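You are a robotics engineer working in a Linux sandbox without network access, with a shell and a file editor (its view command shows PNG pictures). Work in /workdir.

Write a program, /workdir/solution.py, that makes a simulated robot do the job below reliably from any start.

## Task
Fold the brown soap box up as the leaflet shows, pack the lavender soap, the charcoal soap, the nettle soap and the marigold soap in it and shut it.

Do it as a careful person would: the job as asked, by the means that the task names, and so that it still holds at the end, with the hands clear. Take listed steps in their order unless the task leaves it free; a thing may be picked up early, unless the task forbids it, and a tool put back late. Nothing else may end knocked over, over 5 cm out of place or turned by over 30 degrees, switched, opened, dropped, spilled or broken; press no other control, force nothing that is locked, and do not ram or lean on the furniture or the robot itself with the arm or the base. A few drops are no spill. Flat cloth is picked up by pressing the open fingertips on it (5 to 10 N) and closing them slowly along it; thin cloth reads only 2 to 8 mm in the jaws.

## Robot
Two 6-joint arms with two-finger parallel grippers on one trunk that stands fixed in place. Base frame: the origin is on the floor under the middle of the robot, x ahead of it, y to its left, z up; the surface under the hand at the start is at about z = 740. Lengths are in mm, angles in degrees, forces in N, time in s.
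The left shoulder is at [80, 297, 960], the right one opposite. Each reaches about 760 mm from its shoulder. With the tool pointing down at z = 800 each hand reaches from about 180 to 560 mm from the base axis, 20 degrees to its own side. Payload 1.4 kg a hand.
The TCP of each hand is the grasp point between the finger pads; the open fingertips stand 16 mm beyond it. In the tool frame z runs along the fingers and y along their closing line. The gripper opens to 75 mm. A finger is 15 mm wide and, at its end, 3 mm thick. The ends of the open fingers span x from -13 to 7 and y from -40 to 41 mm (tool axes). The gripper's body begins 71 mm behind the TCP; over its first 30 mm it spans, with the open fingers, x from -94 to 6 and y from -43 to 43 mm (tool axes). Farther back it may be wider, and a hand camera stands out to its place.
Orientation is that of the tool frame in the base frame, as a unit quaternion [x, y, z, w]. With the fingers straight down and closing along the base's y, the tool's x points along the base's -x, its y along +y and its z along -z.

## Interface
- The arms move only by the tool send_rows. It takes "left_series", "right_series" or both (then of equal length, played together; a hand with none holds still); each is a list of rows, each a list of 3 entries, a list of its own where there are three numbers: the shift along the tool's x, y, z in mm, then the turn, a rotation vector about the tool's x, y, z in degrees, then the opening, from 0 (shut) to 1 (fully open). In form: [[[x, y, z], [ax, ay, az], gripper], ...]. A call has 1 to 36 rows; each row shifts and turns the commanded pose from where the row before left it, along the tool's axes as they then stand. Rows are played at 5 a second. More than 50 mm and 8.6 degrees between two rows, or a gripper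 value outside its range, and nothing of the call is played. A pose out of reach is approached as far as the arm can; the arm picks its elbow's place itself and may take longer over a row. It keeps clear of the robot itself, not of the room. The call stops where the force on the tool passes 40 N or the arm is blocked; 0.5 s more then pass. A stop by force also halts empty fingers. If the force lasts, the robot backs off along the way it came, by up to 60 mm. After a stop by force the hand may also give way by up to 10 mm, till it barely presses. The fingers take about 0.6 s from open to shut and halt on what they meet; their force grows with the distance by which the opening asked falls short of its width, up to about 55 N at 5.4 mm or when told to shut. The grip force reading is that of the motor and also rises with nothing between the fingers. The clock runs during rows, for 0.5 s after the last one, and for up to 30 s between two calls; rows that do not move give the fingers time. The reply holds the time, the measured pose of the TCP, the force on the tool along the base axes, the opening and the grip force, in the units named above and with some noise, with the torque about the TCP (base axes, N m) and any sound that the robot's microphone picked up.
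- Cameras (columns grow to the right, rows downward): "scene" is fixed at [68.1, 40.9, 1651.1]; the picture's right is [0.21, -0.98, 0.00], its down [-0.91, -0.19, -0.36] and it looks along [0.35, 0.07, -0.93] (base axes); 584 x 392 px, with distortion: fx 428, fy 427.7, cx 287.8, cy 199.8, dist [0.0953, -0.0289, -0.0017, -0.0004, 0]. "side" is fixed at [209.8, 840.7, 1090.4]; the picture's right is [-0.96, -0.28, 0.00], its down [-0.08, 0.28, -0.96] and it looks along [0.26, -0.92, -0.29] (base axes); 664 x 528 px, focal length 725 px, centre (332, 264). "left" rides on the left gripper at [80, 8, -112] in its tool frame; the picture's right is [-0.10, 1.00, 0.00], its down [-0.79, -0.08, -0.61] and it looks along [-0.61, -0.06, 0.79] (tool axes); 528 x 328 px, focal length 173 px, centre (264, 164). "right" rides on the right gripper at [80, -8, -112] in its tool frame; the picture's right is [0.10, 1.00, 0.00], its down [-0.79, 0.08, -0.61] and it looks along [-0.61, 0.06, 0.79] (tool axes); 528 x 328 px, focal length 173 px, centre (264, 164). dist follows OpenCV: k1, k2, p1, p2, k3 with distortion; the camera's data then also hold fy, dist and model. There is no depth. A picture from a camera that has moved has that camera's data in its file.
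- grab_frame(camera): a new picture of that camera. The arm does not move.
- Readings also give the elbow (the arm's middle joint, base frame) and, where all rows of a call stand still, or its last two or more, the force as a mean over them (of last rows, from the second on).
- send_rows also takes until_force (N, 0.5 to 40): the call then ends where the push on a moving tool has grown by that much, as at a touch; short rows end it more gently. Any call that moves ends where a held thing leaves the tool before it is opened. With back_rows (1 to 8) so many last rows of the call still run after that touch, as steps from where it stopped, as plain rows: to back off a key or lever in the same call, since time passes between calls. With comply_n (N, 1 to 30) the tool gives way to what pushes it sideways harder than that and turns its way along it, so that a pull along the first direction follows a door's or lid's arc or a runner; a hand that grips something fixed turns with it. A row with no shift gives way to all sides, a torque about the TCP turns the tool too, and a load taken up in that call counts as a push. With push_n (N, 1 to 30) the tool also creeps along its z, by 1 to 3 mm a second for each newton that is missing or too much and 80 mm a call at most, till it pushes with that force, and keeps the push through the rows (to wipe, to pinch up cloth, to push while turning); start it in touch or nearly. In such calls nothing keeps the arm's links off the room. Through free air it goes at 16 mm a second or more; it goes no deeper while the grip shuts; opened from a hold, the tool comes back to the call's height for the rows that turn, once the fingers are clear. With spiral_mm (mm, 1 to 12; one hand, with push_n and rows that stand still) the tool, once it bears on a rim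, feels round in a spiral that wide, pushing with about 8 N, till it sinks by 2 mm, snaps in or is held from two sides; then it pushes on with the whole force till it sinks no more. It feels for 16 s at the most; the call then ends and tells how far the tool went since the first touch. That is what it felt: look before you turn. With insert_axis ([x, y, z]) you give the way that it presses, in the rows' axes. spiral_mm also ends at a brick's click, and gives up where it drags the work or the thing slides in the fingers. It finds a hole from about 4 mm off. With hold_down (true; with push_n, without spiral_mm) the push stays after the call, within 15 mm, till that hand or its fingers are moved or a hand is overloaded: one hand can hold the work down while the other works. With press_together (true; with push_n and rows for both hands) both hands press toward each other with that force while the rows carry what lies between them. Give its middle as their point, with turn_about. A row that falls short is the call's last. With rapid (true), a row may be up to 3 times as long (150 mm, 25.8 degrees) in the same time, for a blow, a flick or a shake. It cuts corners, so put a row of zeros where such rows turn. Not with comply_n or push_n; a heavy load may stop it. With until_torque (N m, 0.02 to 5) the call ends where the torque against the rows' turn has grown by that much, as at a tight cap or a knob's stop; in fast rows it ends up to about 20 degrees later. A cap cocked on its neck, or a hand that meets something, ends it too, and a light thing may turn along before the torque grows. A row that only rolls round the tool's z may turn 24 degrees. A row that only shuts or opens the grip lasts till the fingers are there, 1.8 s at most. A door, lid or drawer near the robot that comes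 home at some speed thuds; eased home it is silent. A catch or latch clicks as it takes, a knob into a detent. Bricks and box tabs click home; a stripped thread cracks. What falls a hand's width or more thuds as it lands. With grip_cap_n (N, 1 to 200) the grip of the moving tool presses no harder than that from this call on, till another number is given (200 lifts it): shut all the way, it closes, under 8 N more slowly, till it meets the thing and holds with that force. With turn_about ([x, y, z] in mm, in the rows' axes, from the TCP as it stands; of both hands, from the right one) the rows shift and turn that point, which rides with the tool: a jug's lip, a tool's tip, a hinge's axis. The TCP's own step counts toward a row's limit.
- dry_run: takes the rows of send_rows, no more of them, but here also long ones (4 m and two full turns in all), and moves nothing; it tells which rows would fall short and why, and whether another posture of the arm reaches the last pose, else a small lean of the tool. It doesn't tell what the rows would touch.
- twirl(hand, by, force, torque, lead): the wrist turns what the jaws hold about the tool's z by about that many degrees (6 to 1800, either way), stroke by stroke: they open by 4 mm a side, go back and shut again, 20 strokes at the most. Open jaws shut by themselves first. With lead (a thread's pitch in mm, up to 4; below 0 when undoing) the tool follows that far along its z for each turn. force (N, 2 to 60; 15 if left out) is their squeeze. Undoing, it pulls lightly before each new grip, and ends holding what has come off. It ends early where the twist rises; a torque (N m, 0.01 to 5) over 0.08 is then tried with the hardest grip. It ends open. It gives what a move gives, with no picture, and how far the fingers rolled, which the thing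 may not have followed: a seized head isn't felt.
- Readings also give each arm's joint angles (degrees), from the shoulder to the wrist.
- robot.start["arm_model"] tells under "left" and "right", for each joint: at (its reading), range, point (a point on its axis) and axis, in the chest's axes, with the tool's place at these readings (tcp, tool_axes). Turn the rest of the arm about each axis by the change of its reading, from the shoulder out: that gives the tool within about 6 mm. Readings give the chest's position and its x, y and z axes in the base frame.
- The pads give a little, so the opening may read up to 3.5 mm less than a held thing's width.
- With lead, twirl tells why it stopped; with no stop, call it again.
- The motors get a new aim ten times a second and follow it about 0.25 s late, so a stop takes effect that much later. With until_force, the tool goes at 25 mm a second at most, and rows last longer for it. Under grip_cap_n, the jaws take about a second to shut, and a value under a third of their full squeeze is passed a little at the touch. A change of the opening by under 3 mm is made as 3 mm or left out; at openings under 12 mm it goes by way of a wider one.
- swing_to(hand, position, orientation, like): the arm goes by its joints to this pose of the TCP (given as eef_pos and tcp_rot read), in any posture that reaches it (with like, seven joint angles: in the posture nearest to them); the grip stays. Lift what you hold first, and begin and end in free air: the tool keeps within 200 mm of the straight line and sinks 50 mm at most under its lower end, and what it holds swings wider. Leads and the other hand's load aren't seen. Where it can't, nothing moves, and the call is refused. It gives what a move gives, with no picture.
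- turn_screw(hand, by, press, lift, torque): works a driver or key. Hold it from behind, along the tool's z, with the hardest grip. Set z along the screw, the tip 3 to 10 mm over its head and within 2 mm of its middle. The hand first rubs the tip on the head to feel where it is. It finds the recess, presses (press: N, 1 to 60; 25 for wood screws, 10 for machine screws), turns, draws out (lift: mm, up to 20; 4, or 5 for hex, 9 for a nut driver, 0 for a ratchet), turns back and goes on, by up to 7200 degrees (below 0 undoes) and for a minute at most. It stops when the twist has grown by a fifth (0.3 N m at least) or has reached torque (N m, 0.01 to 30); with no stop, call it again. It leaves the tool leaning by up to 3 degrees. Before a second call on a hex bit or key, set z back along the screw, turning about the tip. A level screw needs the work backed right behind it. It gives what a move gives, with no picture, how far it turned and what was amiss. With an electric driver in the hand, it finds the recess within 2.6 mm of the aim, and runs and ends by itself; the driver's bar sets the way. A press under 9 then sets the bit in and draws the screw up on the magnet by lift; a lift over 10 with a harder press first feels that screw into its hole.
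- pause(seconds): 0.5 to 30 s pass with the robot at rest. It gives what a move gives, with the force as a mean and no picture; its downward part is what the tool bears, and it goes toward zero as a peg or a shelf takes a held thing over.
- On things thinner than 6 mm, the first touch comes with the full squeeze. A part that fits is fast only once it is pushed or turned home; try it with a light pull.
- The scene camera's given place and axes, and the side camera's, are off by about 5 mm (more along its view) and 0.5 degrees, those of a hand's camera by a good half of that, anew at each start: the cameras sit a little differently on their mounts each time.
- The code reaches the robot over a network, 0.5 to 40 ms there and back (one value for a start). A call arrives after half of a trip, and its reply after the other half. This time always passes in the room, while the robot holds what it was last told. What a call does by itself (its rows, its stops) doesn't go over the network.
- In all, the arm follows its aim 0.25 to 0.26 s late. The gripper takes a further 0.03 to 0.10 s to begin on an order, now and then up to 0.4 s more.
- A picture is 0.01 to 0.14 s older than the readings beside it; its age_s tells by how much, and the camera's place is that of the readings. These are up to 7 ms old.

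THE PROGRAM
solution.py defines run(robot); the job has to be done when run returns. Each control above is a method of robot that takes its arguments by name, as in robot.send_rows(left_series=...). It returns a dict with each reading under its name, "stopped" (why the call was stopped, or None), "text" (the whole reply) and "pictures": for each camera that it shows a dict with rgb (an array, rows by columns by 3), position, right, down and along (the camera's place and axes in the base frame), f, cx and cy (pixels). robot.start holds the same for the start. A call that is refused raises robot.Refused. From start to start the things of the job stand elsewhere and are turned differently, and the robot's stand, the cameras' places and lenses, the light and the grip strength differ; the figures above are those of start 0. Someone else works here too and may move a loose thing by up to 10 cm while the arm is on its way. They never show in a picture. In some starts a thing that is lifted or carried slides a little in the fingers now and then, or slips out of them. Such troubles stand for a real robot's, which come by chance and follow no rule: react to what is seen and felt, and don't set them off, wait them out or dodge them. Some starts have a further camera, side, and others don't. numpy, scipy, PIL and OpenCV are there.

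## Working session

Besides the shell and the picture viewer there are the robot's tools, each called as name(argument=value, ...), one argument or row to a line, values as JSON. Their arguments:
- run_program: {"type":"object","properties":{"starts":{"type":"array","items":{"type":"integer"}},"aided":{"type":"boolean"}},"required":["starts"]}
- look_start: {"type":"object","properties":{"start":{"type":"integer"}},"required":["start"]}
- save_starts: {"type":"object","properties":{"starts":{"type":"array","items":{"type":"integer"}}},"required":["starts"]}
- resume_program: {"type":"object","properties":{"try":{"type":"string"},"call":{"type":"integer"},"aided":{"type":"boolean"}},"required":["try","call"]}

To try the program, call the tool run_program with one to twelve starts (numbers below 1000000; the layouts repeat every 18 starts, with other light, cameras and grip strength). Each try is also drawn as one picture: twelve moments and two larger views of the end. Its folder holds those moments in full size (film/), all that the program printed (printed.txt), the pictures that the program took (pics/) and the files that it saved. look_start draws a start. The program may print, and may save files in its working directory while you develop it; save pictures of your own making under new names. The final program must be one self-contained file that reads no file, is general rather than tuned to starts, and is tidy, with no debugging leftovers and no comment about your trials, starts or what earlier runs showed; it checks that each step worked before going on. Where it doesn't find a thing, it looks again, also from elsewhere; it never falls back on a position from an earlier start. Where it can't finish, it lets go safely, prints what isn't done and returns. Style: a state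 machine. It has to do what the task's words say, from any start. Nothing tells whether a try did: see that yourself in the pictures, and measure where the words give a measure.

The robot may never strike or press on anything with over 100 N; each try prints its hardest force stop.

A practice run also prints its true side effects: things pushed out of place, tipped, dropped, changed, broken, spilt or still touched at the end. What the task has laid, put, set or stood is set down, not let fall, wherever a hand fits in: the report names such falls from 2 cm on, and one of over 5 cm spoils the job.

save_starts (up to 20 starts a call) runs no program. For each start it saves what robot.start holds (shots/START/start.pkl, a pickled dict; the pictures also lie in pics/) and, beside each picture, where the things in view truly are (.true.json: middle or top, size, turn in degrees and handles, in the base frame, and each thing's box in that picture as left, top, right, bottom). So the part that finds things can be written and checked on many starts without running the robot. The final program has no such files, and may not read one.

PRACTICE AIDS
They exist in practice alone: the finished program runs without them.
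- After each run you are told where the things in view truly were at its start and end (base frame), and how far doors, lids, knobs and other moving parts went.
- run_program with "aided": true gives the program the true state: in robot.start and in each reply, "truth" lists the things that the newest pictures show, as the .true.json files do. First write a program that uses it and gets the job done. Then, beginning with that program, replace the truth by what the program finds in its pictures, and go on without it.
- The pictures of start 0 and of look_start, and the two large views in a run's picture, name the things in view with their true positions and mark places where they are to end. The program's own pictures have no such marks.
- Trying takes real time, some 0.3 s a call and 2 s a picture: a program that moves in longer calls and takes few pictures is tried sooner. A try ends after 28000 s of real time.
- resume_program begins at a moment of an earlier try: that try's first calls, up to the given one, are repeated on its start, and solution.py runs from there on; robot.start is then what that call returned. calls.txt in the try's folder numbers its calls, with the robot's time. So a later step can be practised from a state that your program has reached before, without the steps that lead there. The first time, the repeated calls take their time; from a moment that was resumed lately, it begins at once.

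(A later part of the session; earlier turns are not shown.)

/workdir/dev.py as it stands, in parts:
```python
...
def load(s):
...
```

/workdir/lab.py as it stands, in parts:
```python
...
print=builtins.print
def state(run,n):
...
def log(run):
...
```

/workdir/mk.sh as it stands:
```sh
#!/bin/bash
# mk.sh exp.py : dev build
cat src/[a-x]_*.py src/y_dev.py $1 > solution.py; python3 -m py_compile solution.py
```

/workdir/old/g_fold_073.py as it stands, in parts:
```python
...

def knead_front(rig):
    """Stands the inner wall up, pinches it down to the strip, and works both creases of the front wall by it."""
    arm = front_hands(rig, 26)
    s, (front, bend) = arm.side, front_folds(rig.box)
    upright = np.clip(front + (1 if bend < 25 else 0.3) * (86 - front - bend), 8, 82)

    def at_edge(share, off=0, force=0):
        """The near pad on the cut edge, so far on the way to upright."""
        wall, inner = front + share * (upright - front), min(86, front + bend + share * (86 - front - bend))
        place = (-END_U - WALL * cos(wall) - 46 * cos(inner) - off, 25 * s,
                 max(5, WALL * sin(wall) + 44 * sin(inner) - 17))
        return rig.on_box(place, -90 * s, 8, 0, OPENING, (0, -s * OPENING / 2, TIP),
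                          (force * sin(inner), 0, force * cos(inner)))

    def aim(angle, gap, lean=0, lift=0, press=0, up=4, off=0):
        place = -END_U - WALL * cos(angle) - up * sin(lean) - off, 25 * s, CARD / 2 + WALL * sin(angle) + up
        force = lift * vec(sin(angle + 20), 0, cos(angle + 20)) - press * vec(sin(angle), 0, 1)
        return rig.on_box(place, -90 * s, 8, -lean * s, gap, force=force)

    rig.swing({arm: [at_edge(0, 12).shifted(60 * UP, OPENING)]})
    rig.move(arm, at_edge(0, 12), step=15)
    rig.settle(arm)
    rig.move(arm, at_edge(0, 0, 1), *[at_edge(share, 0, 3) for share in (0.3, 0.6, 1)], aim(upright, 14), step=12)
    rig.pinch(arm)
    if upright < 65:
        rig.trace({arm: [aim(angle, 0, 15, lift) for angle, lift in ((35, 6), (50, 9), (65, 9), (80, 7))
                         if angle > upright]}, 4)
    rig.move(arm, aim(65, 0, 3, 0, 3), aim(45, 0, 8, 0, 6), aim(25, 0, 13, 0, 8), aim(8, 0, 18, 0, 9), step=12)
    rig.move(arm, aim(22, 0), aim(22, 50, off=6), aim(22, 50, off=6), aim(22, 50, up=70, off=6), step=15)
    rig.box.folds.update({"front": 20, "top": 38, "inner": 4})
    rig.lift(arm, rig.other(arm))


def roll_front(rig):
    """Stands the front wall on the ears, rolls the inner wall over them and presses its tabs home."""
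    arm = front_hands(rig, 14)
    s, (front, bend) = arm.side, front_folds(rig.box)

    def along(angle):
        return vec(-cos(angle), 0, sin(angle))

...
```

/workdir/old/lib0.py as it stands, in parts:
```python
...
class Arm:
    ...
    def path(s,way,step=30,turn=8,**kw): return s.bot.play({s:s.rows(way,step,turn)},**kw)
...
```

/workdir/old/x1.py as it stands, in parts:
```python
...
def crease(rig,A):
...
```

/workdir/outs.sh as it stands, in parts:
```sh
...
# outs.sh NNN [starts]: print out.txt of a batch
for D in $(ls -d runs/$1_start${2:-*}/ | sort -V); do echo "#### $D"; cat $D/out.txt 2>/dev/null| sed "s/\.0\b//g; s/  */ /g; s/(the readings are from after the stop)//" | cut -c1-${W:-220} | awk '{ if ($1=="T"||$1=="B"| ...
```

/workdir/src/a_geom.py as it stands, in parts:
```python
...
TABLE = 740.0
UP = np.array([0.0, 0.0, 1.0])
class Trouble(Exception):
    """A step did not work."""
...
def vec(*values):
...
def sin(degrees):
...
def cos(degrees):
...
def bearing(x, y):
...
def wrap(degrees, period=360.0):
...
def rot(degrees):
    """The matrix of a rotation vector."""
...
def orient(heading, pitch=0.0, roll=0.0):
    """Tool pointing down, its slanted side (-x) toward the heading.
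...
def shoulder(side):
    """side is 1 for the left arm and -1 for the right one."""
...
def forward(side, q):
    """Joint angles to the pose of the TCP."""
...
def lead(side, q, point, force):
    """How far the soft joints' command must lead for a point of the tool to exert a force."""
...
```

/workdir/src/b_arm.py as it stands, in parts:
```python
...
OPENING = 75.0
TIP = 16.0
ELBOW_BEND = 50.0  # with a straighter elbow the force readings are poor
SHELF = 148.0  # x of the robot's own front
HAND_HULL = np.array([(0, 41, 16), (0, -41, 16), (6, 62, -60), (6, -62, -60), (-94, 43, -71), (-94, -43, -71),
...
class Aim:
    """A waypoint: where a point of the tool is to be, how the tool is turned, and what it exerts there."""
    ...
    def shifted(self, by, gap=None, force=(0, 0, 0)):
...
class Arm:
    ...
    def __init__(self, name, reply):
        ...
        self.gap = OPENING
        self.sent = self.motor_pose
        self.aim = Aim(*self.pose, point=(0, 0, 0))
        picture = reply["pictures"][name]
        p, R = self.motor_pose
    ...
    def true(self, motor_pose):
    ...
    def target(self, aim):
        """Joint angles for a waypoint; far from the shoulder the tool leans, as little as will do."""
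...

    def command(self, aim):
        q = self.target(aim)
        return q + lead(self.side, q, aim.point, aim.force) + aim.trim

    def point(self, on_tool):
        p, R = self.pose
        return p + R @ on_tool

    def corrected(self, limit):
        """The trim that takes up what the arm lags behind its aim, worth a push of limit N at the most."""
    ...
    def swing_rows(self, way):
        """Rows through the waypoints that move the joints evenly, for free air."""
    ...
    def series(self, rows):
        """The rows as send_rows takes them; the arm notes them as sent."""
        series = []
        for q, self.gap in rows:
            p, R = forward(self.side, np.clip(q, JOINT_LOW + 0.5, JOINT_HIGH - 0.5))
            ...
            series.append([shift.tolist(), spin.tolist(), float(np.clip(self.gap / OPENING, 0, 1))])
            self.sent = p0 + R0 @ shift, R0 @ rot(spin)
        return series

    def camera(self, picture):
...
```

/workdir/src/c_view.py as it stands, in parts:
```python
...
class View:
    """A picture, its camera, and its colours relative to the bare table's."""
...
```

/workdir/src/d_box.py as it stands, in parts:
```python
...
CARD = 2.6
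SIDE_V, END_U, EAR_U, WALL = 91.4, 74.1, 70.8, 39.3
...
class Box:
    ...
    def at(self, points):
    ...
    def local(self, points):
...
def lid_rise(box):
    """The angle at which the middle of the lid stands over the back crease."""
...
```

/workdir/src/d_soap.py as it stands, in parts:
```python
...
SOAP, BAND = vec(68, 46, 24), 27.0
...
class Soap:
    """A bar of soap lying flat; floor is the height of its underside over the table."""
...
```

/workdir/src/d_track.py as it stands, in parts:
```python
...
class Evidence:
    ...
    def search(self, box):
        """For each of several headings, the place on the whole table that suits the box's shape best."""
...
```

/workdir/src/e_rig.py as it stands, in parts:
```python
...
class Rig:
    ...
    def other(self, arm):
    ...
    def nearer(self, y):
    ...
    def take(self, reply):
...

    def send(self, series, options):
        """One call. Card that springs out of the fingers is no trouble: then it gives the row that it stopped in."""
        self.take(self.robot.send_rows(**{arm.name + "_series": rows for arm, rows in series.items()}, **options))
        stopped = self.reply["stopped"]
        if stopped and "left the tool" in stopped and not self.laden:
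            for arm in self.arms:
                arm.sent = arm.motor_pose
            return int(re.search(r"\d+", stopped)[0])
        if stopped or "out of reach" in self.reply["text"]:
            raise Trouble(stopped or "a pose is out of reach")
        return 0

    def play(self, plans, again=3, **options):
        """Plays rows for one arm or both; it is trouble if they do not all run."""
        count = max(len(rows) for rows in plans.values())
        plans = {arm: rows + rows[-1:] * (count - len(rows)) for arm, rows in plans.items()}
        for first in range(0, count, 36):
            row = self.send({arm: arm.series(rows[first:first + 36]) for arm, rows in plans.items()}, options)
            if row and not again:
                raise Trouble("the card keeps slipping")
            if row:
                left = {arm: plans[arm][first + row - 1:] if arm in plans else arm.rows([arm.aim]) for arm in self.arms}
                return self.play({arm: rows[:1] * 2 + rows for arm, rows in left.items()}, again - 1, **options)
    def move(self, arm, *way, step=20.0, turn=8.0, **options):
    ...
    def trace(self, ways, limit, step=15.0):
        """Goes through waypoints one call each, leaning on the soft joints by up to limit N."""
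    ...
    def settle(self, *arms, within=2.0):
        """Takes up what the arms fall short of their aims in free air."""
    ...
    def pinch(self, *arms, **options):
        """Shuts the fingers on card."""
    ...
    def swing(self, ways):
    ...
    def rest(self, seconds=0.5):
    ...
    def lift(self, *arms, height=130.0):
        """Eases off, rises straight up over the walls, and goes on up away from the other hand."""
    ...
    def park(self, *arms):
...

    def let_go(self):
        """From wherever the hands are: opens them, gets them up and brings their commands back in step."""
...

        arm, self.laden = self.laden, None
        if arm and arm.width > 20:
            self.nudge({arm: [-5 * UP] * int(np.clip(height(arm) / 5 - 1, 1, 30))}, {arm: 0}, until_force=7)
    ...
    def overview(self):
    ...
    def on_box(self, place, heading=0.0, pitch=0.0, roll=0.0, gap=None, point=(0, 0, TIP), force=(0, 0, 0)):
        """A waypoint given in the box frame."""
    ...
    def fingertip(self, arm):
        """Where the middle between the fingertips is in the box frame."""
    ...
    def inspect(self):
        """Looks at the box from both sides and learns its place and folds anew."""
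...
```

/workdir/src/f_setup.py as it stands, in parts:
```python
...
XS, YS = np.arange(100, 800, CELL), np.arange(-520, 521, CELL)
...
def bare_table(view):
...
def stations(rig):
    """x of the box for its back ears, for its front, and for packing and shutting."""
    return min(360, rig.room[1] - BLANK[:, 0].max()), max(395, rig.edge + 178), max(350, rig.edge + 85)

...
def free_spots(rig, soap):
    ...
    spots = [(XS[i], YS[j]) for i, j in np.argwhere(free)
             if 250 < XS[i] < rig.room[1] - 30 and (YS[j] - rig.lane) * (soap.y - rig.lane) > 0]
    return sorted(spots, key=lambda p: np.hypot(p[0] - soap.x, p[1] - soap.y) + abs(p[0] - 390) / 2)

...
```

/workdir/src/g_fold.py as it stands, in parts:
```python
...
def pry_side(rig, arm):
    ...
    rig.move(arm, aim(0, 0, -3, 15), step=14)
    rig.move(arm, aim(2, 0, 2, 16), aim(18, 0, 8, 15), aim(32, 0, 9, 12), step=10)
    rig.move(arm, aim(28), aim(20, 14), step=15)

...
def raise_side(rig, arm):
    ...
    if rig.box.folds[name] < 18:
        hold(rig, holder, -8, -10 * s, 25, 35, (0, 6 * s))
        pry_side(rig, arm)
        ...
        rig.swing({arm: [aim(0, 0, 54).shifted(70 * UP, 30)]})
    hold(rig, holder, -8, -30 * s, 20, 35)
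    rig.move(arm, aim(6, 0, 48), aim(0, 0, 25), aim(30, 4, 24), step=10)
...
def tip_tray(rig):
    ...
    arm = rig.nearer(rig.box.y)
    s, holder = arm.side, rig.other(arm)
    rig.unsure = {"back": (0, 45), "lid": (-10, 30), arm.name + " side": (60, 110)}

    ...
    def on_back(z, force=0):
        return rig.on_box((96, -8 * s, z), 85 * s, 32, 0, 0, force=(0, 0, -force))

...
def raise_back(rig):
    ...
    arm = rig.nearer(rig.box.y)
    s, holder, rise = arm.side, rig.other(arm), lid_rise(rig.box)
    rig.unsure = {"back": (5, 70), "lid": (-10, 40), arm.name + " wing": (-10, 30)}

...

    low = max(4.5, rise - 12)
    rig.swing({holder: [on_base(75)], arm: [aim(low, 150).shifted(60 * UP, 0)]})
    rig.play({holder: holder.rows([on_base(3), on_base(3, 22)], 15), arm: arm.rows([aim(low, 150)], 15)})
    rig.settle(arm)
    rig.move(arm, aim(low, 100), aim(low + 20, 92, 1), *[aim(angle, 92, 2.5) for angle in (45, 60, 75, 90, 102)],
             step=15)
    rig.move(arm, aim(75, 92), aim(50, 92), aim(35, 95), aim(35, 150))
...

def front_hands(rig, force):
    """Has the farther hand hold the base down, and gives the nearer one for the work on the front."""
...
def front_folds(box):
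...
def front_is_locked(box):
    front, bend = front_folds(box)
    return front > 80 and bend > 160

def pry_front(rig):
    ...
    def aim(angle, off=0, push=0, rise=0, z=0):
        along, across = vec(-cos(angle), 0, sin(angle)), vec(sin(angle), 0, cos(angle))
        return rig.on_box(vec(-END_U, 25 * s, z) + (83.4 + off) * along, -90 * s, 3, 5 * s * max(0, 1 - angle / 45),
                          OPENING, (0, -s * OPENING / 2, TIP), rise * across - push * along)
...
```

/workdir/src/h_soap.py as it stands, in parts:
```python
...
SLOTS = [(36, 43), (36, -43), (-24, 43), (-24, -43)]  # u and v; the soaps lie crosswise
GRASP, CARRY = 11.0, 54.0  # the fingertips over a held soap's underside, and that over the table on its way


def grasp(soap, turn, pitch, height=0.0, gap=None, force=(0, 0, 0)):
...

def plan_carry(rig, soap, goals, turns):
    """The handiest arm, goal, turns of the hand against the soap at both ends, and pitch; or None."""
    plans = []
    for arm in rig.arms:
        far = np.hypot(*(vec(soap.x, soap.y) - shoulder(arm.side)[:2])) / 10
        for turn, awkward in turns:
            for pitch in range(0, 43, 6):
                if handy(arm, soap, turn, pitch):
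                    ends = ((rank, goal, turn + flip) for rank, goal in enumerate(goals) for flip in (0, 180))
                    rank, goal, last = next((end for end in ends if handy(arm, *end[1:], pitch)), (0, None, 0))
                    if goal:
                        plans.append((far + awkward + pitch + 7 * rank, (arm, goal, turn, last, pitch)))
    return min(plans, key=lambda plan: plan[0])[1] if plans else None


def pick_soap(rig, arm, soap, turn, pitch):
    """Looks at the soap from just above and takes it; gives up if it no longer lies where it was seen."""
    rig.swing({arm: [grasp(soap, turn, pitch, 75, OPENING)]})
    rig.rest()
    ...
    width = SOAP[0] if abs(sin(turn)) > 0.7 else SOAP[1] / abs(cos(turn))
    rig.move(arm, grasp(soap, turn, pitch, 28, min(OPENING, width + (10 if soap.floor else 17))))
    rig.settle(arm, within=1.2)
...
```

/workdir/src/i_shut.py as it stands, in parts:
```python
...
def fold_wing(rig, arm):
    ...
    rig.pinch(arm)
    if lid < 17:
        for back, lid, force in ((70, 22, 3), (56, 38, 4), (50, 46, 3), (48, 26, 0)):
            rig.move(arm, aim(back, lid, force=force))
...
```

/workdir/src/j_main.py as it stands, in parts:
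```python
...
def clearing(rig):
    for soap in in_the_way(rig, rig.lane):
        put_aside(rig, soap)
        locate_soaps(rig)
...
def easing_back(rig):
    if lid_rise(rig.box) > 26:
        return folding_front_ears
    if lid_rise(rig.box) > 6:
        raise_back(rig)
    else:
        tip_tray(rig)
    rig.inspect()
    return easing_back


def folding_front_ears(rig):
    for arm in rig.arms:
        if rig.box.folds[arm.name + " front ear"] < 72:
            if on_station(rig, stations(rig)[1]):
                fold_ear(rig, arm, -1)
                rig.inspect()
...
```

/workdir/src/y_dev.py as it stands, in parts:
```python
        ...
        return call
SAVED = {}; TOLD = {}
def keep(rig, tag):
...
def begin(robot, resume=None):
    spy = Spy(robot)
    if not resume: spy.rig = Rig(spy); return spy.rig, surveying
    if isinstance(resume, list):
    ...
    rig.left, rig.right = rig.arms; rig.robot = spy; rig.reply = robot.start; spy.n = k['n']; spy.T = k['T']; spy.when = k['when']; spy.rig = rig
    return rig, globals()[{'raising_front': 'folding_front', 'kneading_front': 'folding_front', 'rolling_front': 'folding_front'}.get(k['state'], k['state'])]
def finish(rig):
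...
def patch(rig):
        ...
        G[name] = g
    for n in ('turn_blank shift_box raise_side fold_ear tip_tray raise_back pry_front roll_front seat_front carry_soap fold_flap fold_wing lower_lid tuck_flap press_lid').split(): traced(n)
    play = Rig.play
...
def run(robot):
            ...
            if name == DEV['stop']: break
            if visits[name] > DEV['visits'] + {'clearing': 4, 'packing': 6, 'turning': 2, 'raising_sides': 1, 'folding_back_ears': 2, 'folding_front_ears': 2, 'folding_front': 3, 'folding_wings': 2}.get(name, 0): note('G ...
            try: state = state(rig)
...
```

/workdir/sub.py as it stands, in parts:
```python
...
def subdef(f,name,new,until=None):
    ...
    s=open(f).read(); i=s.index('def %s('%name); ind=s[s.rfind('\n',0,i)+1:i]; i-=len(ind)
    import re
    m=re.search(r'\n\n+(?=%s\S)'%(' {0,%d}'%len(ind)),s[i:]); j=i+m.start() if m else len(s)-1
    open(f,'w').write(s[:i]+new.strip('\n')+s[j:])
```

```bash
cd /workdir; f(){ echo "== $1 $2 $3"; ./vb.sh 081_start$1 $(($2+4)) $(($2+${4:-10})) | grep "^ $5" | cut -c4- | tr '\n' '|' | sed 's/ w[0-9.]* //g'; echo; }; f 20 133 fail 11 l; f 20 155 ok 11 l; f 23 48 fail 11 l; f 23 73 ok 11 l; f 23 109 fail 11 r; f 26 108 fail 11 r;  f 26 137 ok 11 r; f 31 54 fail 11 l; f 33 91 fail 11 r; f 33 115 ok 11 r
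```

```text
== 20 133 fail
137 -8,139,0 0,0,-3 tip -10,142,0 F -1,0,6|138 -8,131,0 0,-15,-3 tip -5,123,2 F -2,15,2|139 -8,125,21 0,-15,1 tip 19,43,50 F 4,-4,-1|140 -8,141,18 tip -10,140,18 F 2,-1,-1|142 -8,122,1 0,-3,-1 tip -9,127,1 F -1,6,-1|143 -8,124,6 0,-3,7 tip -2,104,26 F -2,1,0|144 -8,134,12 tip -7,134,15 F -4,0,4|
== 20 155 ok
159 -8,139,0 0,0,-3 tip -10,141,0 F -1,2,7|160 -8,131,0 0,-15,-3 tip -6,123,2 F -4,17,0|161 -8,125,21 0,-15,1 tip 2,80,28 F 0,1,-4|162 -8,141,18 tip -10,140,17 F 2,-2,-1|164 -8,122,1 0,-3,-1 tip -9,125,1 F 4,5,1|165 -8,122,5 0,-3,7 tip -9,121,10 F -1,6,-5|166 -8,117,13 0,-5,5 tip -9,118,16 F -1,7,-5|
== 23 48 fail
52 -8,139,0 0,0,-3 tip -9,142,1 F -4,4,6|53 -8,131,0 0,-15,-3 tip -8,123,3 F -6,20,1|54 -8,125,21 0,-15,1 tip -8,121,16 F 6,10,-2|55 -8,141,18 tip -11,142,16 F 5,-5,-1|57 -8,122,1 0,-3,-1 tip -8,127,3 F 2,5,2|58 -8,124,8 0,-4,6 tip -5,105,31 F -2,0,-2|59 -8,134,12 tip -6,130,16 F 0,0,0|
== 23 73 ok
77 -8,139,0 0,0,-3 tip -10,142,1 F -1,1,6|78 -8,131,0 0,-15,-3 tip -7,123,2 F -5,19,3|79 -8,125,21 0,-15,1 tip -7,118,20 F -5,20,0|80 -8,141,18 tip -9,143,15 F 4,-3,-2|82 -8,122,1 0,-3,-1 tip -8,120,4 F -3,2,1|83 -8,117,7 0,-4,6 tip -6,109,17 F -2,4,-5|84 -8,106,17 0,-7,3 tip -7,104,20 F -1,8,-2|
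== 23 109 fail
113 -8,-139,0 0,0,-3 tip -8,-141,1 F -2,0,5|114 -8,-131,0 0,15,-3 tip -8,-123,2 F -4,-14,0|115 -8,-125,21 0,15,1 tip -8,-121,14 F 0,-14,-4|116 -8,-141,18 tip -5,-139,20 F 4,1,-2|118 -8,-122,1 0,3,-1 tip -7,-127,4 F -2,-4,2|119 -8,-124,8 0,4,6 tip -10,-97,33 F -8,2,1|120 -8,-134,12 tip -8,-132,15 F -10,4,2|
== 26 108 fail
112 -8,-139,0 0,0,-3 tip -9,-140,2 F -5,-2,6|113 -8,-131,0 0,15,-3 tip -8,-124,3 F 5,-14,5|114 -8,-125,21 0,15,1 tip -7,-123,16 F 8,-11,-5|115 -8,-141,18 tip -9,-139,16 F 8,2,-3|117 -8,-122,1 0,3,-1 tip -8,-129,4 F 0,-7,6|118 -8,-126,8 0,4,6 tip -8,-107,28 F -5,0,0|119 -8,-134,12 tip -7,-132,14 F 3,1,0|
== 26 137 ok
141 -8,-139,0 0,0,-3 tip -7,-141,1 F -4,-2,6|142 -8,-131,0 0,15,-3 tip -7,-125,3 F -2,-14,5|143 -8,-125,21 0,15,1 tip -7,-123,16 F -2,-14,-2|144 -8,-141,18 tip -10,-142,14 F -7,-1,1|146 -8,-122,1 0,3,-1 tip -7,-127,4 F -5,-5,5|147 -8,-125,8 0,4,6 tip -6,-125,13 F 8,-6,-7|148 -8,-122,16 0,5,5 tip -6,-123,18 F 8,-8,-7|
== 31 54 fail
58 -8,139,0 0,0,-3 tip -8,140,1 F 2,0,4|59 -8,131,0 0,-15,-3 tip -8,123,2 F -3,15,2|60 -8,125,21 0,-15,1 tip -8,121,17 F 6,12,-5|61 -8,141,18 tip -8,141,16 F 3,0,-1|63 -8,122,1 0,-3,-1 tip -7,128,3 F -1,5,3|64 -8,126,8 0,-4,6 tip -7,106,27 F 1,0,-2|65 -8,134,12 tip -7,133,13 F -5,-2,1|
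== 33 91 fail
95 -8,-139,0 0,0,-3 tip -12,-140,2 F -2,0,4|96 -8,-131,0 0,15,-3 tip -10,-124,2 F -7,-16,4|97 -8,-125,21 0,15,1 tip -9,-122,17 F -2,-14,-3|98 -8,-141,18 tip -11,-141,16 F 3,1,-1|100 -8,-122,1 0,3,-1 tip -8,-128,3 F 0,-8,5|101 -8,-125,7 0,4,6 tip -6,-106,27 F 1,0,0|102 -8,-134,12 tip -8,-134,15 F -1,0,1|
== 33 115 ok
119 -8,-139,0 0,0,-3 tip -11,-141,2 F 3,1,3|120 -8,-131,0 0,15,-3 tip -7,-123,2 F -8,-16,4|121 -8,-125,21 0,15,1 tip -5,-115,26 F 7,-10,3|122 -8,-141,18 tip -12,-142,16 F -5,-1,1|124 -8,-122,1 0,3,-1 tip -8,-119,3 F 2,-2,0|125 -8,-116,7 0,4,6 tip -7,-110,17 F -7,-2,-2|126 -8,-106,17 0,7,3 tip -7,-104,21 F 2,-8,1|
```

```bash
cd /workdir; for D in runs/081_start*; do echo -n "## ${D:14} "; awk '/^ > /{p=($2=="tip_tray"||$2=="raise_back")} p' $D/out.txt | sed 's/(the readings are from after the stop)//; s/the force on the tool passed its limit at//; s/## TROUBLE.*//' | tr '\n' ' ' | sed 's/  */ /g' | cut -c1-420; echo; done; ./vb.sh 081_start19 229 252
```

```text
## 19  > tip_tray 226 T 362,-0,-0 B=8 > raise_back 246 T 362,-0,1 B=34 RW=8 

## 20  > tip_tray 278 T 322,-18,4 B=8 ERR 1,4,0 > raise_back 298 ! 304 ['stopped in row 4 (right hand): 40 N ; '] l 304 10,0,3 0,0,-22 tip 10,-5,9 rot -1,0,0 F 1,-1,0 w0.0 r 304 57,-92,111 -2,0,-1 tip 187,-124,7 rot 1,0,0 F -4,0,0 w0.0 T 321,-18,5 > raise_back 321 ! 324 ['stopped in row 4 (right hand): 40 N ; '] l 324 10,0,3 0,0,-22 tip 12,-5,9 rot -1,0,0 F 0,-1,0 w0.0 r 324 57,-92,111 -2,0,-1 tip 189,-130,7 rot 0,0,-1 F -

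## 23  > tip_tray 234 T 362,-13,1 B=8 > raise_back 254 T 362,-12,1 B=34 RW=8 

## 24  > tip_tray 234 T 361,-1,0 B=8 > raise_back 254 T 361,-2,0 B=34 RW=9 

## 25  > tip_tray 373 T 333,9,-4 B=10 > raise_back 393 T 333,9,-4 B=35 LW=7 

## 26  > tip_tray 237 T 364,-17,-0 B=9 > raise_back 257 T 364,-16,-0 B=34 RW=9 

## 29  > tip_tray 231 T 361,-49,0 B=8 > raise_back 252 T 361,-49,0 B=34 RW=8 

## 31  > tip_tray 241 T 360,22,1 B=8 > raise_back 262 T 361,22,1 B=34 LW=9 

## 33  > tip_tray 213 T 360,0,0 B=9 > raise_back 235 T 360,0,0 B=33 LW=9 

## 34 
 l 229 96,8,12 tip 96,8,13 F -2,1,2 w0 
 r 229 6,-91,18 tip 5,-92,18 F -1,-2,1 w40 
 l 230 96,8,3 0,0,-27 tip 90,15,0 F 3,-1,27 w0 
 r 232 11,-91,32 1,0,4 tip 12,-92,31 F -5,-2,-5 w2.1 
 r 233 19,-91,44 2,0,4 tip 18,-92,42 F -10,-4,-4 w2.1 
 r 234 27,-91,52 2,0,3 tip 25,-93,51 F -4,1,-9 w2.1 
 r 235 33,-91,57 3,0,3 tip 30,-93,55 F -12,-3,-6 w2.1 
 r 236 12,-91,34 tip 12,-90,34 F 5,2,-1 w2.1 
 l 237 96,8,16 tip 93,11,10 F 1,0,-3 w0 
 r 238 6,-91,18 tip 6,-91,19 F 4,1,0 w2.1 
 r 240 6,-126,130 tip 6,-125,127 F 2,3,0 w26.1 
 l 240 96,43,130 tip 96,44,128 F -1,0,-2 w0 
 T 362,-0,-0 B=8 
 > raise_back 246
 l 247 10,0,75 tip 13,1,77 F -8,4,1 w0 
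 r 247 186,-150,63 tip 187,-151,63 F -5,1,0 w0 
 l 248 10,0,3 0,0,-22 tip 7,5,2 F 1,-1,24 w0 
 r 248 186,-150,3 tip 185,-151,6 F -2,0,0 w0 
 r 249 186,-150,3 tip 186,-151,2 F -4,0,1 w0 
 r 250 57,-92,111 -2,0,-1 tip 77,-104,101 F 10,0,-4 w0 
 r 251 169,-150,59 tip 169,-149,61 F -3,0,1 w0 
 r 252 170,-185,130 tip 168,-187,125 F -1,1,-1 w0 
 l 252 10,35,130 tip 8,36,127 F -2,0,-3 w0 
 T 362,-0,1 B=34 RW=8 
```

```bash
cd /workdir; export OMP_NUM_THREADS=1 OPENBLAS_NUM_THREADS=1; grep -l dry_run old/*.py *.py | head; grep -h -m3 -i "short\|would" runs/022*/printed.txt runs/012*/printed.txt 2>/dev/null | cut -c1-400 | head -8; tail -12 runs/081_start31/out.txt | cut -c1-200; python3 - <<'EOF'
from lab import *
K=pickle.load(open('runs/081_start31/keep.pkl','rb')); n=sorted(K)[-1]; print(sorted(K)[-6:])
d=state('081_start31',n); rig=object.__new__(Rig); rig.__dict__.update(d); rig.left,rig.right=rig.arms
s=rig.soaps['nettle']; print(s.__dict__, rig.room, rig.lane, rig.box.pose)
for turn in (0,15,-15,28,-28,90,180,195,165,208,152,270):
    print(turn,[p for p in range(0,55,6) if handy(rig.right,s,turn,p)])
for x,y in ((450,-230),(400,-250),(500,-230),(350,-280)):
  for h in (0,45,90,-45):
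    print((x,y),h,[p for p in range(0,55,6) if handy(rig.right,Soap('',x,y,h),0,p)])
EOF
```

```text
old/e4.py
old/e7.py
solution.py
   T 349,20,0 LBE=87  
 > carry_soap 426 marigold 
      right (490,-215,-65) ->(386,-23) (0, 0, 0)
   T 349,20,0   
 > carry_soap 452 charcoal 
      left (571,266,42) ->(325,62) (0, 180, 12)
   T 349,20,0   
## TROUBLE 481 packing the nettle soap cannot be reached
   T 349,20,0   
## TROUBLE 492 packing the nettle soap cannot be reached
   T 349,20,0   
## TROUBLE 503 packing the nettle soap cannot be reached
[397, 425, 451, 479, 490, 501]
{'name': 'nettle', 'x': np.float64(630.0), 'y': np.float64(-193.5), 'heading': np.float64(-71.5), 'floor': np.float64(0.0)} (np.float64(220.0), np.float64(708.0855559434802)) 20.0 [349.5  19.5   0.4]
0 []
15 []
-15 []
28 [54]
-28 []
90 [36, 42, 48, 54]
180 []
195 []
165 []
208 []
152 []
270 []
(450, -230) 0 [0, 6, 12, 18, 24, 30, 36, 42, 48, 54]
(450, -230) 45 [0, 6, 12, 18, 24, 30, 36, 42, 48, 54]
(450, -230) 90 [0, 6, 12, 18, 24, 30, 36, 42, 48, 54]
(450, -230) -45 [0, 6, 12, 18, 24, 30, 36, 42, 48, 54]
(400, -250) 0 [0, 6, 12, 18, 24, 30, 36, 42, 48, 54]
(400, -250) 45 [0, 6, 12, 18, 24, 30, 36, 42, 48, 54]
(400, -250) 90 [0, 6, 12, 18, 24, 30, 36, 42, 48, 54]
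(400, -250) -45 [0, 6, 12, 18, 24, 30, 36, 42, 48, 54]
(500, -230) 0 [6, 12, 18, 24, 30, 36, 42, 48, 54]
(500, -230) 45 [6, 12, 18, 24, 30, 36, 42, 48, 54]
(500, -230) 90 [0, 6, 12, 18, 24, 30, 36, 42, 48, 54]
(500, -230) -45 [0, 6, 12, 18, 24, 30, 36, 42, 48, 54]
(350, -280) 0 [0, 6, 12, 18, 24, 30, 36, 42, 48]
(350, -280) 45 [0, 6, 12, 18, 24, 30, 36, 42, 48, 54]
(350, -280) 90 [0, 6, 12, 18, 24, 30, 36, 42]
(350, -280) -45 [0, 6, 12, 18, 24, 30, 36, 42, 48, 54]
```

```bash
cd /workdir; export OMP_NUM_THREADS=1 OPENBLAS_NUM_THREADS=1; grep -h -B2 -A6 dry_run old/e7.py | head -30; ls runs | head -30 | tr '\n' ' '; python3 - <<'EOF'
from lab import *
d=state('081_start31',501); rig=object.__new__(Rig); rig.__dict__.update(d); rig.left,rig.right=rig.arms
L=[e for e in log('081_start31') if e['cam']=='scene']; e=L[-2]; rig.overview=lambda: View(e['pic'],rig.scene)
s=rig.soaps['nettle']; sp=free_spots(rig,s); print(len(sp),sp[:200:20])
v=rig.overview(); a=np.dstack([bare_table(v)*255,needed_table(rig,rig.lane)*255,np.zeros((len(XS),len(YS)))]).astype(np.uint8)[::-1,::-1]
im=np.vstack([cv2.resize(a,(584,392),interpolation=0),e['pic']['rgb'][...,::-1]]); cv2.imwrite('v/a.png',cv2.resize(im,None,fx=.8,fy=.8))
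EOF
```

```text
                    x=(lo+hi)/2;aim=Aim((x,-60,z),orient(*o),0);p0,R0=a.sent
                    mid=Aim((400,-60,z),orient(*o),0)
                    r=rig.robot.dry_run(right_series=[[(R0.T@(mid.tcp-p0)).tolist(),unrot(R0.T@aim.R).tolist(),0],[(aim.R.T@(aim.tcp-mid.tcp)).tolist(),[0,0,0],0]])
                    if 'every row is in reach' in r['text']: hi=x
                    else: lo=x
                out.append(round(hi))
            note(o,out)
002_start0 003_start0 004_start0 005_start0 006_start0 007_start0 008_start0 009_start0 010_start0 011_start0 012_start0 013_start17 013_start9 014_start17 014_start9 015_start17 016_start17 017_start17 018_start17 019_start17 020_start17 021_start17 022_start4 022_start9 023_start9 024_start9 025_start9 026_start9 027_start9 028_start9 1850 [(np.float64(630.0), np.float64(-195.0)), (np.float64(615.0), np.float64(-205.0)), (np.float64(605.0), np.float64(-210.0)), (np.float64(585.0), np.float64(-195.0)), (np.float64(580.0), np.float64(-200.0)), (np.float64(580.0), np.float64(-215.0)), (np.float64(570.0), np.float64(-210.0)), (np.float64(560.0), np.float64(-190.0)), (np.float64(620.0), np.float64(-235.0)), (np.float64(655.0), np.float64(-205.0))]
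```

View /workdir/v/a.png

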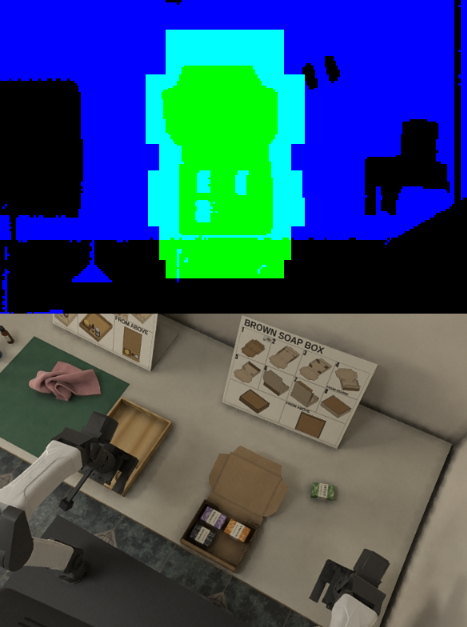

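```bash
cd /workdir; export OMP_NUM_THREADS=1 OPENBLAS_NUM_THREADS=1; python3 - <<'EOF'
from lab import *
import json
d=state('081_start31',501); rig=object.__new__(Rig); rig.__dict__.update(d); rig.left,rig.right=rig.arms
arm=rig.right; arm.joint_error=np.zeros(6); arm.base_error=np.zeros(3)
for r in (560,580,600,620,640,660):
    out=[]
    for h in range(0,180,15):
        s=Soap('',60+r*cos(15),-300+r*sin(15),15+h)
        ok=[(p,t) for p in range(0,46,3) for t in (0,15,-15,90,28,-28) for f in (0,180) if handy(arm,s,t+f,p)]
        out.append('%d/%d'%ok[0] if ok else '-')
    print(r,out)
for s in range(18):
    T=json.load(open(glob.glob('shots/%d/pics/*scene.true.json'%s)[0])); T=T if isinstance(T,list) else T['things']
    o=[]
    for t in T:
        if t['name'].endswith(' soap'):
            x,y,_=t['centre']; r=np.hypot(x-60,abs(y)-300); b=bearing(x-60,y-300*np.sign(y))
            if r>520 or r<260: o.append('%s(%d,%d) r%d h%d'%(t['name'][:3],x,y,r,wrap(t['yaw']-b,180)))
    print(s,o)
EOF
```

```text
560 ['24/0', '24/0', '24/-15', '24/-28', '27/90', '24/90', '24/90', '24/90', '27/90', '24/28', '24/15', '24/0']
580 ['30/0', '30/0', '30/-15', '30/-28', '33/90', '30/90', '30/90', '30/90', '33/90', '30/28', '30/15', '30/0']
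600 ['33/0', '33/0', '33/-15', '36/-15', '36/90', '33/90', '33/90', '33/90', '36/90', '36/15', '33/15', '33/0']
620 ['39/0', '39/0', '39/-15', '39/-28', '42/90', '39/90', '39/90', '39/90', '42/90', '39/28', '39/15', '39/0']
640 ['42/0', '42/-15', '42/-28', '45/-28', '-', '45/90', '42/90', '45/90', '-', '45/28', '42/28', '42/15']
660 ['-', '-', '-', '-', '-', '-', '-', '-', '-', '-', '-', '-']
0 []
1 []
2 []
3 ['mar(306,-329) r247 h51']
4 ['lav(281,218) r235 h-31', 'net(302,-234) r250 h-29']
5 ['cha(672,162) r627 h-79']
6 ['cha(579,151) r539 h50', 'net(301,-306) r241 h78']
7 ['lav(309,242) r255 h36', 'net(211,-300) r151 h32']
8 ['lav(280,205) r239 h-36']
9 ['lav(606,240) r549 h-50']
10 ['lav(292,223) r244 h48', 'mar(310,-324) r251 h65']
11 ['net(229,-262) r173 h71']
12 []
13 ['net(628,-188) r578 h-82']
14 ['net(306,-292) r246 h-64']
15 ['net(301,-337) r243 h-10']
16 ['lav(293,192) r256 h-35']
17 ['cha(590,177) r544 h-10']
```

```bash
cd /workdir; export OMP_NUM_THREADS=1 OPENBLAS_NUM_THREADS=1; python3 - <<'EOF'
from sub import *
sub('a_','import re\n','import copy\nimport re\n')
# arm: limit on the lead, trail of the sent poses
sub('b_','SHELF = 148.0','MOST_LEAD = 86.0  # a command that leads the tool by more counts as blocked\nSHELF = 148.0')
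subdef('b_','command','''
    def command(self, aim):
        q = self.target(aim)
        if not aim.force.any():
            return q + aim.trim
        ahead = lead(self.side, q, aim.point, aim.force)
        far = np.linalg.norm(forward(self.side, q + ahead)[0] - forward(self.side, q)[0])
        return q + ahead * min(1.0, MOST_LEAD / far) + aim.trim
''')
sub('b_','''        series = []
        for q, self.gap in rows:''','''        series, self.trail = [], []
        for q, self.gap in rows:''')
sub('b_','''            self.sent = p0 + R0 @ shift, R0 @ rot(spin)
''','''            self.sent = p0 + R0 @ shift, R0 @ rot(spin)
            self.trail.append(self.sent)
''')
sub('b_','''        self.sent = self.motor_pose
''','''        self.sent = self.motor_pose
        self.trail = []  # the commanded poses of the last call
''')
subdef('e_','send','''
    def send(self, series, options):
        """One call. Card that springs out of the fingers is no trouble: then it gives the row that it stopped in."""
        self.take(self.robot.send_rows(**{arm.name + "_series": rows for arm, rows in series.items()}, **options))
        stopped, short = self.reply["stopped"], re.search(r"out of reach.*?row (\\d+)", self.reply["text"])
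        for arm in self.arms:
            if stopped:
                arm.sent = arm.motor_pose
            elif short and arm in series:
                arm.sent = arm.trail[min(int(short[1]), len(arm.trail)) - 1]
        if stopped and "left the tool" in stopped and not self.laden:
            return int(re.search(r"\\d+", stopped)[0])
        if stopped or short:
            raise Trouble(stopped or "a pose is out of reach")
        return 0

    def allows(self, arm, *way):
        """Whether the robot finds that the arm can swing through the waypoints from where it is."""
        ghost = copy.copy(arm)
        series = ghost.series(ghost.swing_rows(way)[:36])
        return "every row is in reach" in self.robot.dry_run(**{arm.name + "_series": series})["text"]
''')
sub('e_','''        arm, self.laden = self.laden, None
        if arm and arm.width > 20:''','''        self.relax()
        arm, self.laden = self.laden, None
        if arm and arm.width > 20:''')
sub('e_','''    def let_go(self):''','''    def relax(self):
        """Takes the commands back to where the hands are, so that they lean on nothing."""
        rows = {arm: arm.swing_rows([Aim(*arm.pose, point=(0, 0, 0))]) for arm in self.arms}
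        try:
            self.play(rows, again=0)
        except Trouble:
            self.rest()

    def let_go(self):''')

# sides
subdef('g_','at_side','''
def side_u(rig, arm):
    """Where a side wall is worked on: by its middle, unless that is too near the robot."""
    return np.clip(308 - rig.box.at((0, 110 * arm.side, 0))[0], -8, 50)


def at_side(rig, arm, angle, radius, roll, gap=30, force=0, push=0, z=0):
    """The outer fingertip under a side wall that is folded so far, bearing across it and pushing toward its crease."""
    s = arm.side
    along, across = vec(0, s * cos(angle), sin(angle)), vec(0, -s * sin(angle), cos(angle))
    return rig.on_box(vec(side_u(rig, arm), s * SIDE_V, z) + radius * along, 0, 0, -roll * s, gap,
                      (0, s * gap / 2, TIP), force * across - push * along)
''')
sub('g_','''    rig.move(arm, aim(2, 0, 2, 16), aim(18, 0, 8, 15), aim(32, 0, 9, 12), step=10)
    rig.move(arm, aim(28), aim(20, 14), step=15)''','''    rig.move(arm, aim(2, 0, 2, 16), aim(18, 0, 8, 15), aim(32, 0, 9, 12), aim(34, 0, 9, 12, 6), step=10)
    if side_polar(rig, arm)[0] < 36:
        rig.move(arm, aim(36, 0, 9, 11, 15), step=10)
    rig.move(arm, aim(44, 4), aim(32, 17), step=15)''')
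sub('g_','hold(rig, holder, -8, -10 * s, 25, 35, (0, 6 * s))','hold(rig, holder, side_u(rig, arm), -10 * s, 25, 35, (0, 6 * s))')
sub('g_','hold(rig, holder, -8, -30 * s, 20, 35)','hold(rig, holder, side_u(rig, arm), -30 * s, 20, 35)')
sub('g_','rig.on_box((96, -8 * s, z), 85 * s','rig.on_box((104, -8 * s, z), 85 * s')
sub('g_','''    low = max(4.5, rise - 12)
    rig.swing({holder: [on_base(75)], arm: [aim(low, 150).shifted(60 * UP, 0)]})
    rig.play({holder: holder.rows([on_base(3), on_base(3, 22)], 15), arm: arm.rows([aim(low, 150)], 15)})
    rig.settle(arm)
    rig.move(arm, aim(low, 100), aim(low + 20, 92, 1), *[aim(angle, 92, 2.5) for angle in (45, 60, 75, 90, 102)],
             step=15)''','''    def on_table(v, z=0, force=0, inward=0):
        return rig.on_box((END_U + 112, s * v, z), 0, 5, -42 * s, 0, force=(0, -s * inward, -force))

    rig.swing({holder: [on_base(75)], arm: [on_table(146, 65)]})
    rig.play({holder: holder.rows([on_base(3), on_base(3, 22)], 15), arm: arm.rows([on_table(146, 2, 2)], 15)})
    rig.move(arm, on_table(128, 0, 2, 2), on_table(100, 0, 2, 2), step=8)
    rig.move(arm, aim(25, 92, 1), *[aim(angle, 92, 2.5) for angle in (45, 60, 75, 90, 102)], step=15)''')
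sub('g_','''    s, holder, rise = arm.side, rig.other(arm), lid_rise(rig.box)
    rig.unsure = {"back": (5, 70)''','''    s, holder = arm.side, rig.other(arm)
    rig.unsure = {"back": (5, 70)''')

# front
subdef('g_','front_hands','''
def front_hands(rig, force, u=15, v=37, lean=32):
    """Has the farther hand hold the base down, and gives the nearer one for the work on the front."""
    arm = rig.nearer(rig.box.y)
    rig.unsure = {"front": (-5, 100), "top": (-10, 110), "inner": (-10, 130)}
    hold(rig, rig.other(arm), u, -v * arm.side, force, lean, (-force / 5, 0))
    return arm
''')
sub('g_','bend > 160','bend > 135')
sub('g_','vec(-END_U, 25 * s, z) + (83.4','vec(-END_U, 20 * s, z) + (83.4')
subdef('g_','roll_front','''
def knead_front(rig):
    """Stands the inner wall up, pinches it down to the strip, and works both creases of the front wall by it."""
    arm = front_hands(rig, 26, 3, 33, 35)
    s, (front, bend) = arm.side, front_folds(rig.box)
    upright = np.clip(front + (1 if bend < 25 else 0.3) * (86 - front - bend), 8, 82)

    def at_edge(share, off=0, force=0):
        """The near pad on the cut edge, so far on the way to upright."""
        wall, inner = front + share * (upright - front), min(86, front + bend + share * (86 - front - bend))
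        place = (-END_U - WALL * cos(wall) - 46 * cos(inner) - off, 28 * s,
                 max(5, WALL * sin(wall) + 44 * sin(inner) - 17))
        return rig.on_box(place, -90 * s, 8, 0, OPENING, (0, -s * OPENING / 2, TIP),
                          (force * sin(inner), 0, force * cos(inner)))

    def aim(angle, gap=0, lean=0, lift=0, up=4, off=0):
        place = -END_U - WALL * cos(angle) - up * sin(lean) - off, 28 * s, CARD / 2 + WALL * sin(angle) + up
        slant = angle + 15 if lift > 0 else angle / 2
        return rig.on_box(place, -90 * s, 8, -lean * s, gap, force=lift * vec(sin(slant), 0, cos(slant)))

    def angle_now():
        u, _, z = rig.fingertip(arm)
        return bearing(-END_U - u, z - 5)

    rig.swing({arm: [at_edge(0, 12).shifted(60 * UP, OPENING)]})
    rig.move(arm, at_edge(0, 12), step=15)
    rig.settle(arm)
    rig.move(arm, at_edge(0, 0, 1), *[at_edge(share, 0, 3) for share in (0.3, 0.6, 1)], aim(upright, 14), step=12)
    rig.pinch(arm)
    if bend < 42:
        rig.move(arm, aim(min(upright, 45), 0, 8, -4), aim(min(upright, 25), 0, 13, -7), aim(8, 0, 18, -8), step=12)
    force, angle = 6, max(angle_now(), 20)
    for _ in range(9):
        rig.move(arm, aim(min(angle + 18, 88), 0, np.interp(angle, (40, 70), (17, 8)), force), step=12)
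        before, angle = angle, angle_now()
        if angle > 78:
            break
        force = min(force + 1.5 * (angle - before < 9), 12)
    rig.move(arm, aim(88, 0, 8, 3), aim(65, 0, 8), aim(48, 0, 4), step=15)
    rig.move(arm, aim(48, 40, off=4), aim(48, 40, off=4), aim(48, 40, up=60, off=4), step=15)
    rig.box.folds.update({"front": 42, "top": 42, "inner": 2})
    rig.lift(arm, rig.other(arm))


def roll_front(rig):
    """Stands the front wall on the ears, rolls the inner wall over them and presses its tabs home."""
    arm = front_hands(rig, 16)
    s, (front, bend) = arm.side, front_folds(rig.box)
    radius = np.interp(bend, (55, 75), (35, 25))

    def along(angle):
        return vec(-cos(angle), 0, sin(angle))

    def far_tip(place, gap, lean, ahead, down):
        return rig.on_box(place, -90 * s, 8, -lean * s, gap, (0, s * (gap / 2 + 1), TIP), (ahead, 0, -down))

    def pushing(wall, top, ahead=0, down=0, off=0, radius=radius):
        """The far fingertip on the inner wall, so far from the front wall's crest."""
        angle = wall + max(top, bend)
        place = WALL * along(wall) + radius * along(angle) + (CARD / 2 + off) * along(angle - 90)
        return far_tip(place + (-END_U, 42 * s, CARD / 2), 44, -14, ahead, down)

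    def plunging(z, force):
        """The far fingertip presses the inner wall down, the near one stands just outside the front wall."""
        u = np.interp(z, (20, 29, 38), (-47, -42, -38))
        return far_tip((u, 42 * s, z), u + 81, np.interp(z, (26, 38), (-3, -13)), 1, force)

    def astride(u, z, gap, down=0, lean=0):
        """The near pad at u outside the wall."""
        return rig.on_box((u, 42 * s, z), -90 * s, 8, -lean * s, gap, (0, -s * gap / 2, TIP), (0, 0, -down))

    def tip_now():
        return rig.box.local(arm.point(arm.aim.point))

    start = pushing(front, bend, off=11 + 22 * max(0, cos(front + bend)))
    rig.swing({arm: [start.shifted(55 * UP, 44)]})
    rig.move(arm, start, step=15)
    rig.settle(arm)
    rig.trace({arm: [pushing(front + 7, bend + 4, 1.5), pushing(max(64, front + 12), 54, 2.5), pushing(78, 62, 2.5, 1.5),
                     pushing(87, 73, 2.5, 3), pushing(89, 86, 2, 5)]}, 5)
    for _ in range(3):
        if tip_now()[0] < -43 and tip_now()[2] > 36:
            rig.trace({arm: [pushing(89, 86, 3, 3, radius=37)]}, 7)
    force, z = 9, tip_now()[2]
    for _ in range(9):
        rig.move(arm, plunging(min(z, 43) - 4, force), step=40)
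        before, z = z, tip_now()[2]
        if z < 21:
            break
        force = min(force + 3 * (before - z < 3), 27)
    else:
        raise Trouble("the inner wall does not go down")
    rig.move(arm, astride(-79, 14, 24, 3, 2), astride(-79, 14, 24, 3, 2), astride(-81, 26, 22, 5, 18), step=40)
    rig.move(arm, astride(-76, 24, 0, 2, 18), astride(-74, 24, 0, 2, 18), step=40)
    rig.move(arm, astride(-71, 23, 0, 2, 4))
    rig.pinch(arm, grip_cap_n=14)
    for force in (12, 20, 28):
        rig.move(arm, astride(-71, 20, 0, force, 4), step=40)
    rig.move(arm, astride(-71, 18, 0), astride(-84, 18, 30), astride(-84, 18, 30), astride(-84, 80, 30), step=15,
             grip_cap_n=200)
    rig.box.folds.update({"front": 89, "top": 82, "inner": 98})
    rig.lift(arm, rig.other(arm))
''')
sub('j_','''    return folding_front


def folding_front(rig):
    if front_is_locked(rig.box):
        return seating_front
    if on_station(rig, stations(rig)[1]):
        if sum(front_folds(rig.box)) > 32:
            roll_front(rig)
        else:
            pry_front(rig)
        rig.inspect()
    return folding_front
''','''    return raising_front


def raising_front(rig):
    if not on_station(rig, stations(rig)[1]):
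        return raising_front
    if sum(front_folds(rig.box)) < 38:
        pry_front(rig)
        rig.inspect()
    if sum(front_folds(rig.box)) < 25:
        return raising_front
    knead_front(rig)
    rig.inspect()
    return rolling_front


def rolling_front(rig):
    if front_is_locked(rig.box):
        return seating_front
    front, bend = front_folds(rig.box)
    if front < 29 or bend < 22:
        return raising_front
    if on_station(rig, stations(rig)[1]):
        roll_front(rig)
        rig.inspect()
    return rolling_front
''')
sub('j_','''        return folding_front
    tray =''','''        return rolling_front
    tray =''')
sub('y_',"{'raising_front': 'folding_front', 'kneading_front': 'folding_front', 'rolling_front': 'folding_front'}","{'folding_front': 'raising_front'}")
sub('y_',"pry_front roll_front","pry_front knead_front draw_soap roll_front")
sub('y_',"'raising_sides': 1","'raising_sides': 4")
sub('y_',"'folding_front': 3","'raising_front': 2, 'rolling_front': 2")

# soaps
subdef('h_','plan_carry','''
def plan_carry(rig, soap, goals, turns):
    """The handiest arm, goal, turns of the hand against the soap at both ends, and pitch; or None."""
    plans = []
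    for arm in rig.arms:
        far = np.hypot(*(vec(soap.x, soap.y) - shoulder(arm.side)[:2])) / 10
        plans += [(far + awkward + pitch, arm, turn, pitch) for turn, awkward in turns
                  for pitch in (0, 6, 12, 18, 24, 30, 36, 41, 45) if handy(arm, soap, turn, pitch)]
    best = np.inf, None
    for cost, arm, turn, pitch in sorted(plans, key=lambda plan: plan[0]):
        ends = ((cost + 7 * rank, goal, turn + flip) for rank, goal in enumerate(goals) for flip in (0, 180))
        end = next((end for end in ends if end[0] < best[0] and handy(arm, *end[1:], pitch)), None)
        if end and rig.allows(arm, grasp(soap, turn, pitch, HOVER + 8, OPENING), grasp(soap, turn, pitch)):
            best = end[0], (arm, end[1], turn, end[2], pitch)
    return best[1]
''')
sub('h_',"on its way\n","on its way\nHOVER = 75.0  # from so far above its grasp the hand looks at a soap\n")
sub('h_',"grasp(soap, turn, pitch, 75, OPENING)","grasp(soap, turn, pitch, HOVER, OPENING)")
sub('h_',"(10 if soap.floor else 17)","(10 if soap.floor else 23)")
subdef('h_','put_aside','''
def draw_soap(rig, soap):
    """Slides a soap that cannot be grasped a little toward a handier place, under the shut fingertips."""
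    arm = rig.nearer(soap.y)
    start = vec(soap.x, soap.y, TABLE + soap.floor + SOAP[2])
    out = start - shoulder(arm.side)
    way = (vec(420, 250 * arm.side, start[2]) - start) / np.hypot(420 - soap.x, 250 * arm.side - soap.y)
    for turn in (0, 60, -60, 90, -90):
        def aim(ahead, height=0, force=0):
            return Aim(start + ahead * way + height * UP, orient(bearing(*out[:2]) + turn), 0,
                       force=force * (0.6 * way - UP))

        if rig.allows(arm, aim(10, 50), aim(10), aim(80)):
            rig.swing({arm: [aim(10, 50)]})
            rig.settle(arm)
            rig.move(arm, aim(10), aim(10, 0, 6), aim(80, 0, 6), step=10)
            rig.lift(arm)
            return rig.park(arm)
    raise Trouble("the %s soap cannot be reached" % soap.name)


def put_aside(rig, soap):
    """Takes a soap in whatever way it can be had and sets it down lengthwise on a free, handy spot."""
    goals = [Soap(soap.name, x, y, 0.0) for x, y in free_spots(rig, soap)[:400:16]]
    turns = [(turn + flip, awkward) for flip in (0, 180)
             for turn, awkward in ((0, 0), (15, 20), (-15, 20), (90, 28), (28, 40), (-28, 40))]
    plan = plan_carry(rig, soap, goals, turns)
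    if plan:
        carry_soap(rig, soap, plan)
    else:
        draw_soap(rig, soap)
''')
sub('f_','''             if 250 < XS[i] < rig.room[1] - 30 and (YS[j] - rig.lane) * (soap.y - rig.lane) > 0]
    return sorted(spots, key=lambda p: np.hypot(p[0] - soap.x, p[1] - soap.y) + abs(p[0] - 390) / 2)''',
'''             if 270 < XS[i] < min(560, rig.room[1] - 30) and (YS[j] - rig.lane) * (soap.y - rig.lane) > 0]
    return sorted(spots, key=lambda p: np.hypot(p[0] - soap.x, p[1] - soap.y) + max(0, abs(p[0] - 400) - 50) * 1.5)''')

# lid
sub('i_','''    if lid < 17:
        for back, lid, force in ((70, 22, 3), (56, 38, 4), (50, 46, 3), (48, 26, 0)):''','''    if lid < 22:
        for back, lid, force in ((70, 22, 3), (58, 38, 4), (50, 50, 4), (46, 57, 3), (47, 30, 0)):''')
sub('f_','max(350, rig.edge + 85)','max(365, rig.edge + 85)')
EOF
cat > e.py <<'EOF'
DEV.update(troubles=1, resume=[('081_start23',328),('081_start33',309),('081_start19',640)], stop='packing',
  verbose=dict.fromkeys(('knead_front','roll_front','tuck_flap'), lambda arm,n: ('side',) if 'side' in SPY[0].start['pictures'] else ('scene',)), visits=2)
EOF
python3 - <<'EOF'
import sys; sys.path.insert(0,'/workdir')
from sub import *
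sub('y_','''    spy = Spy(robot)
''','''    spy = Spy(robot); SPY[:] = [spy]
''')
sub('y_','SAVED = {}; TOLD = {}','SAVED = {}; TOLD = {}; SPY = []')
EOF
./mk.sh e.py; python3 -c "import solution"; for s in 19 23 33 29 26; do ls runs/081_start$s/pics | grep -c side; done
```

```text
8
4
8
10
8
```

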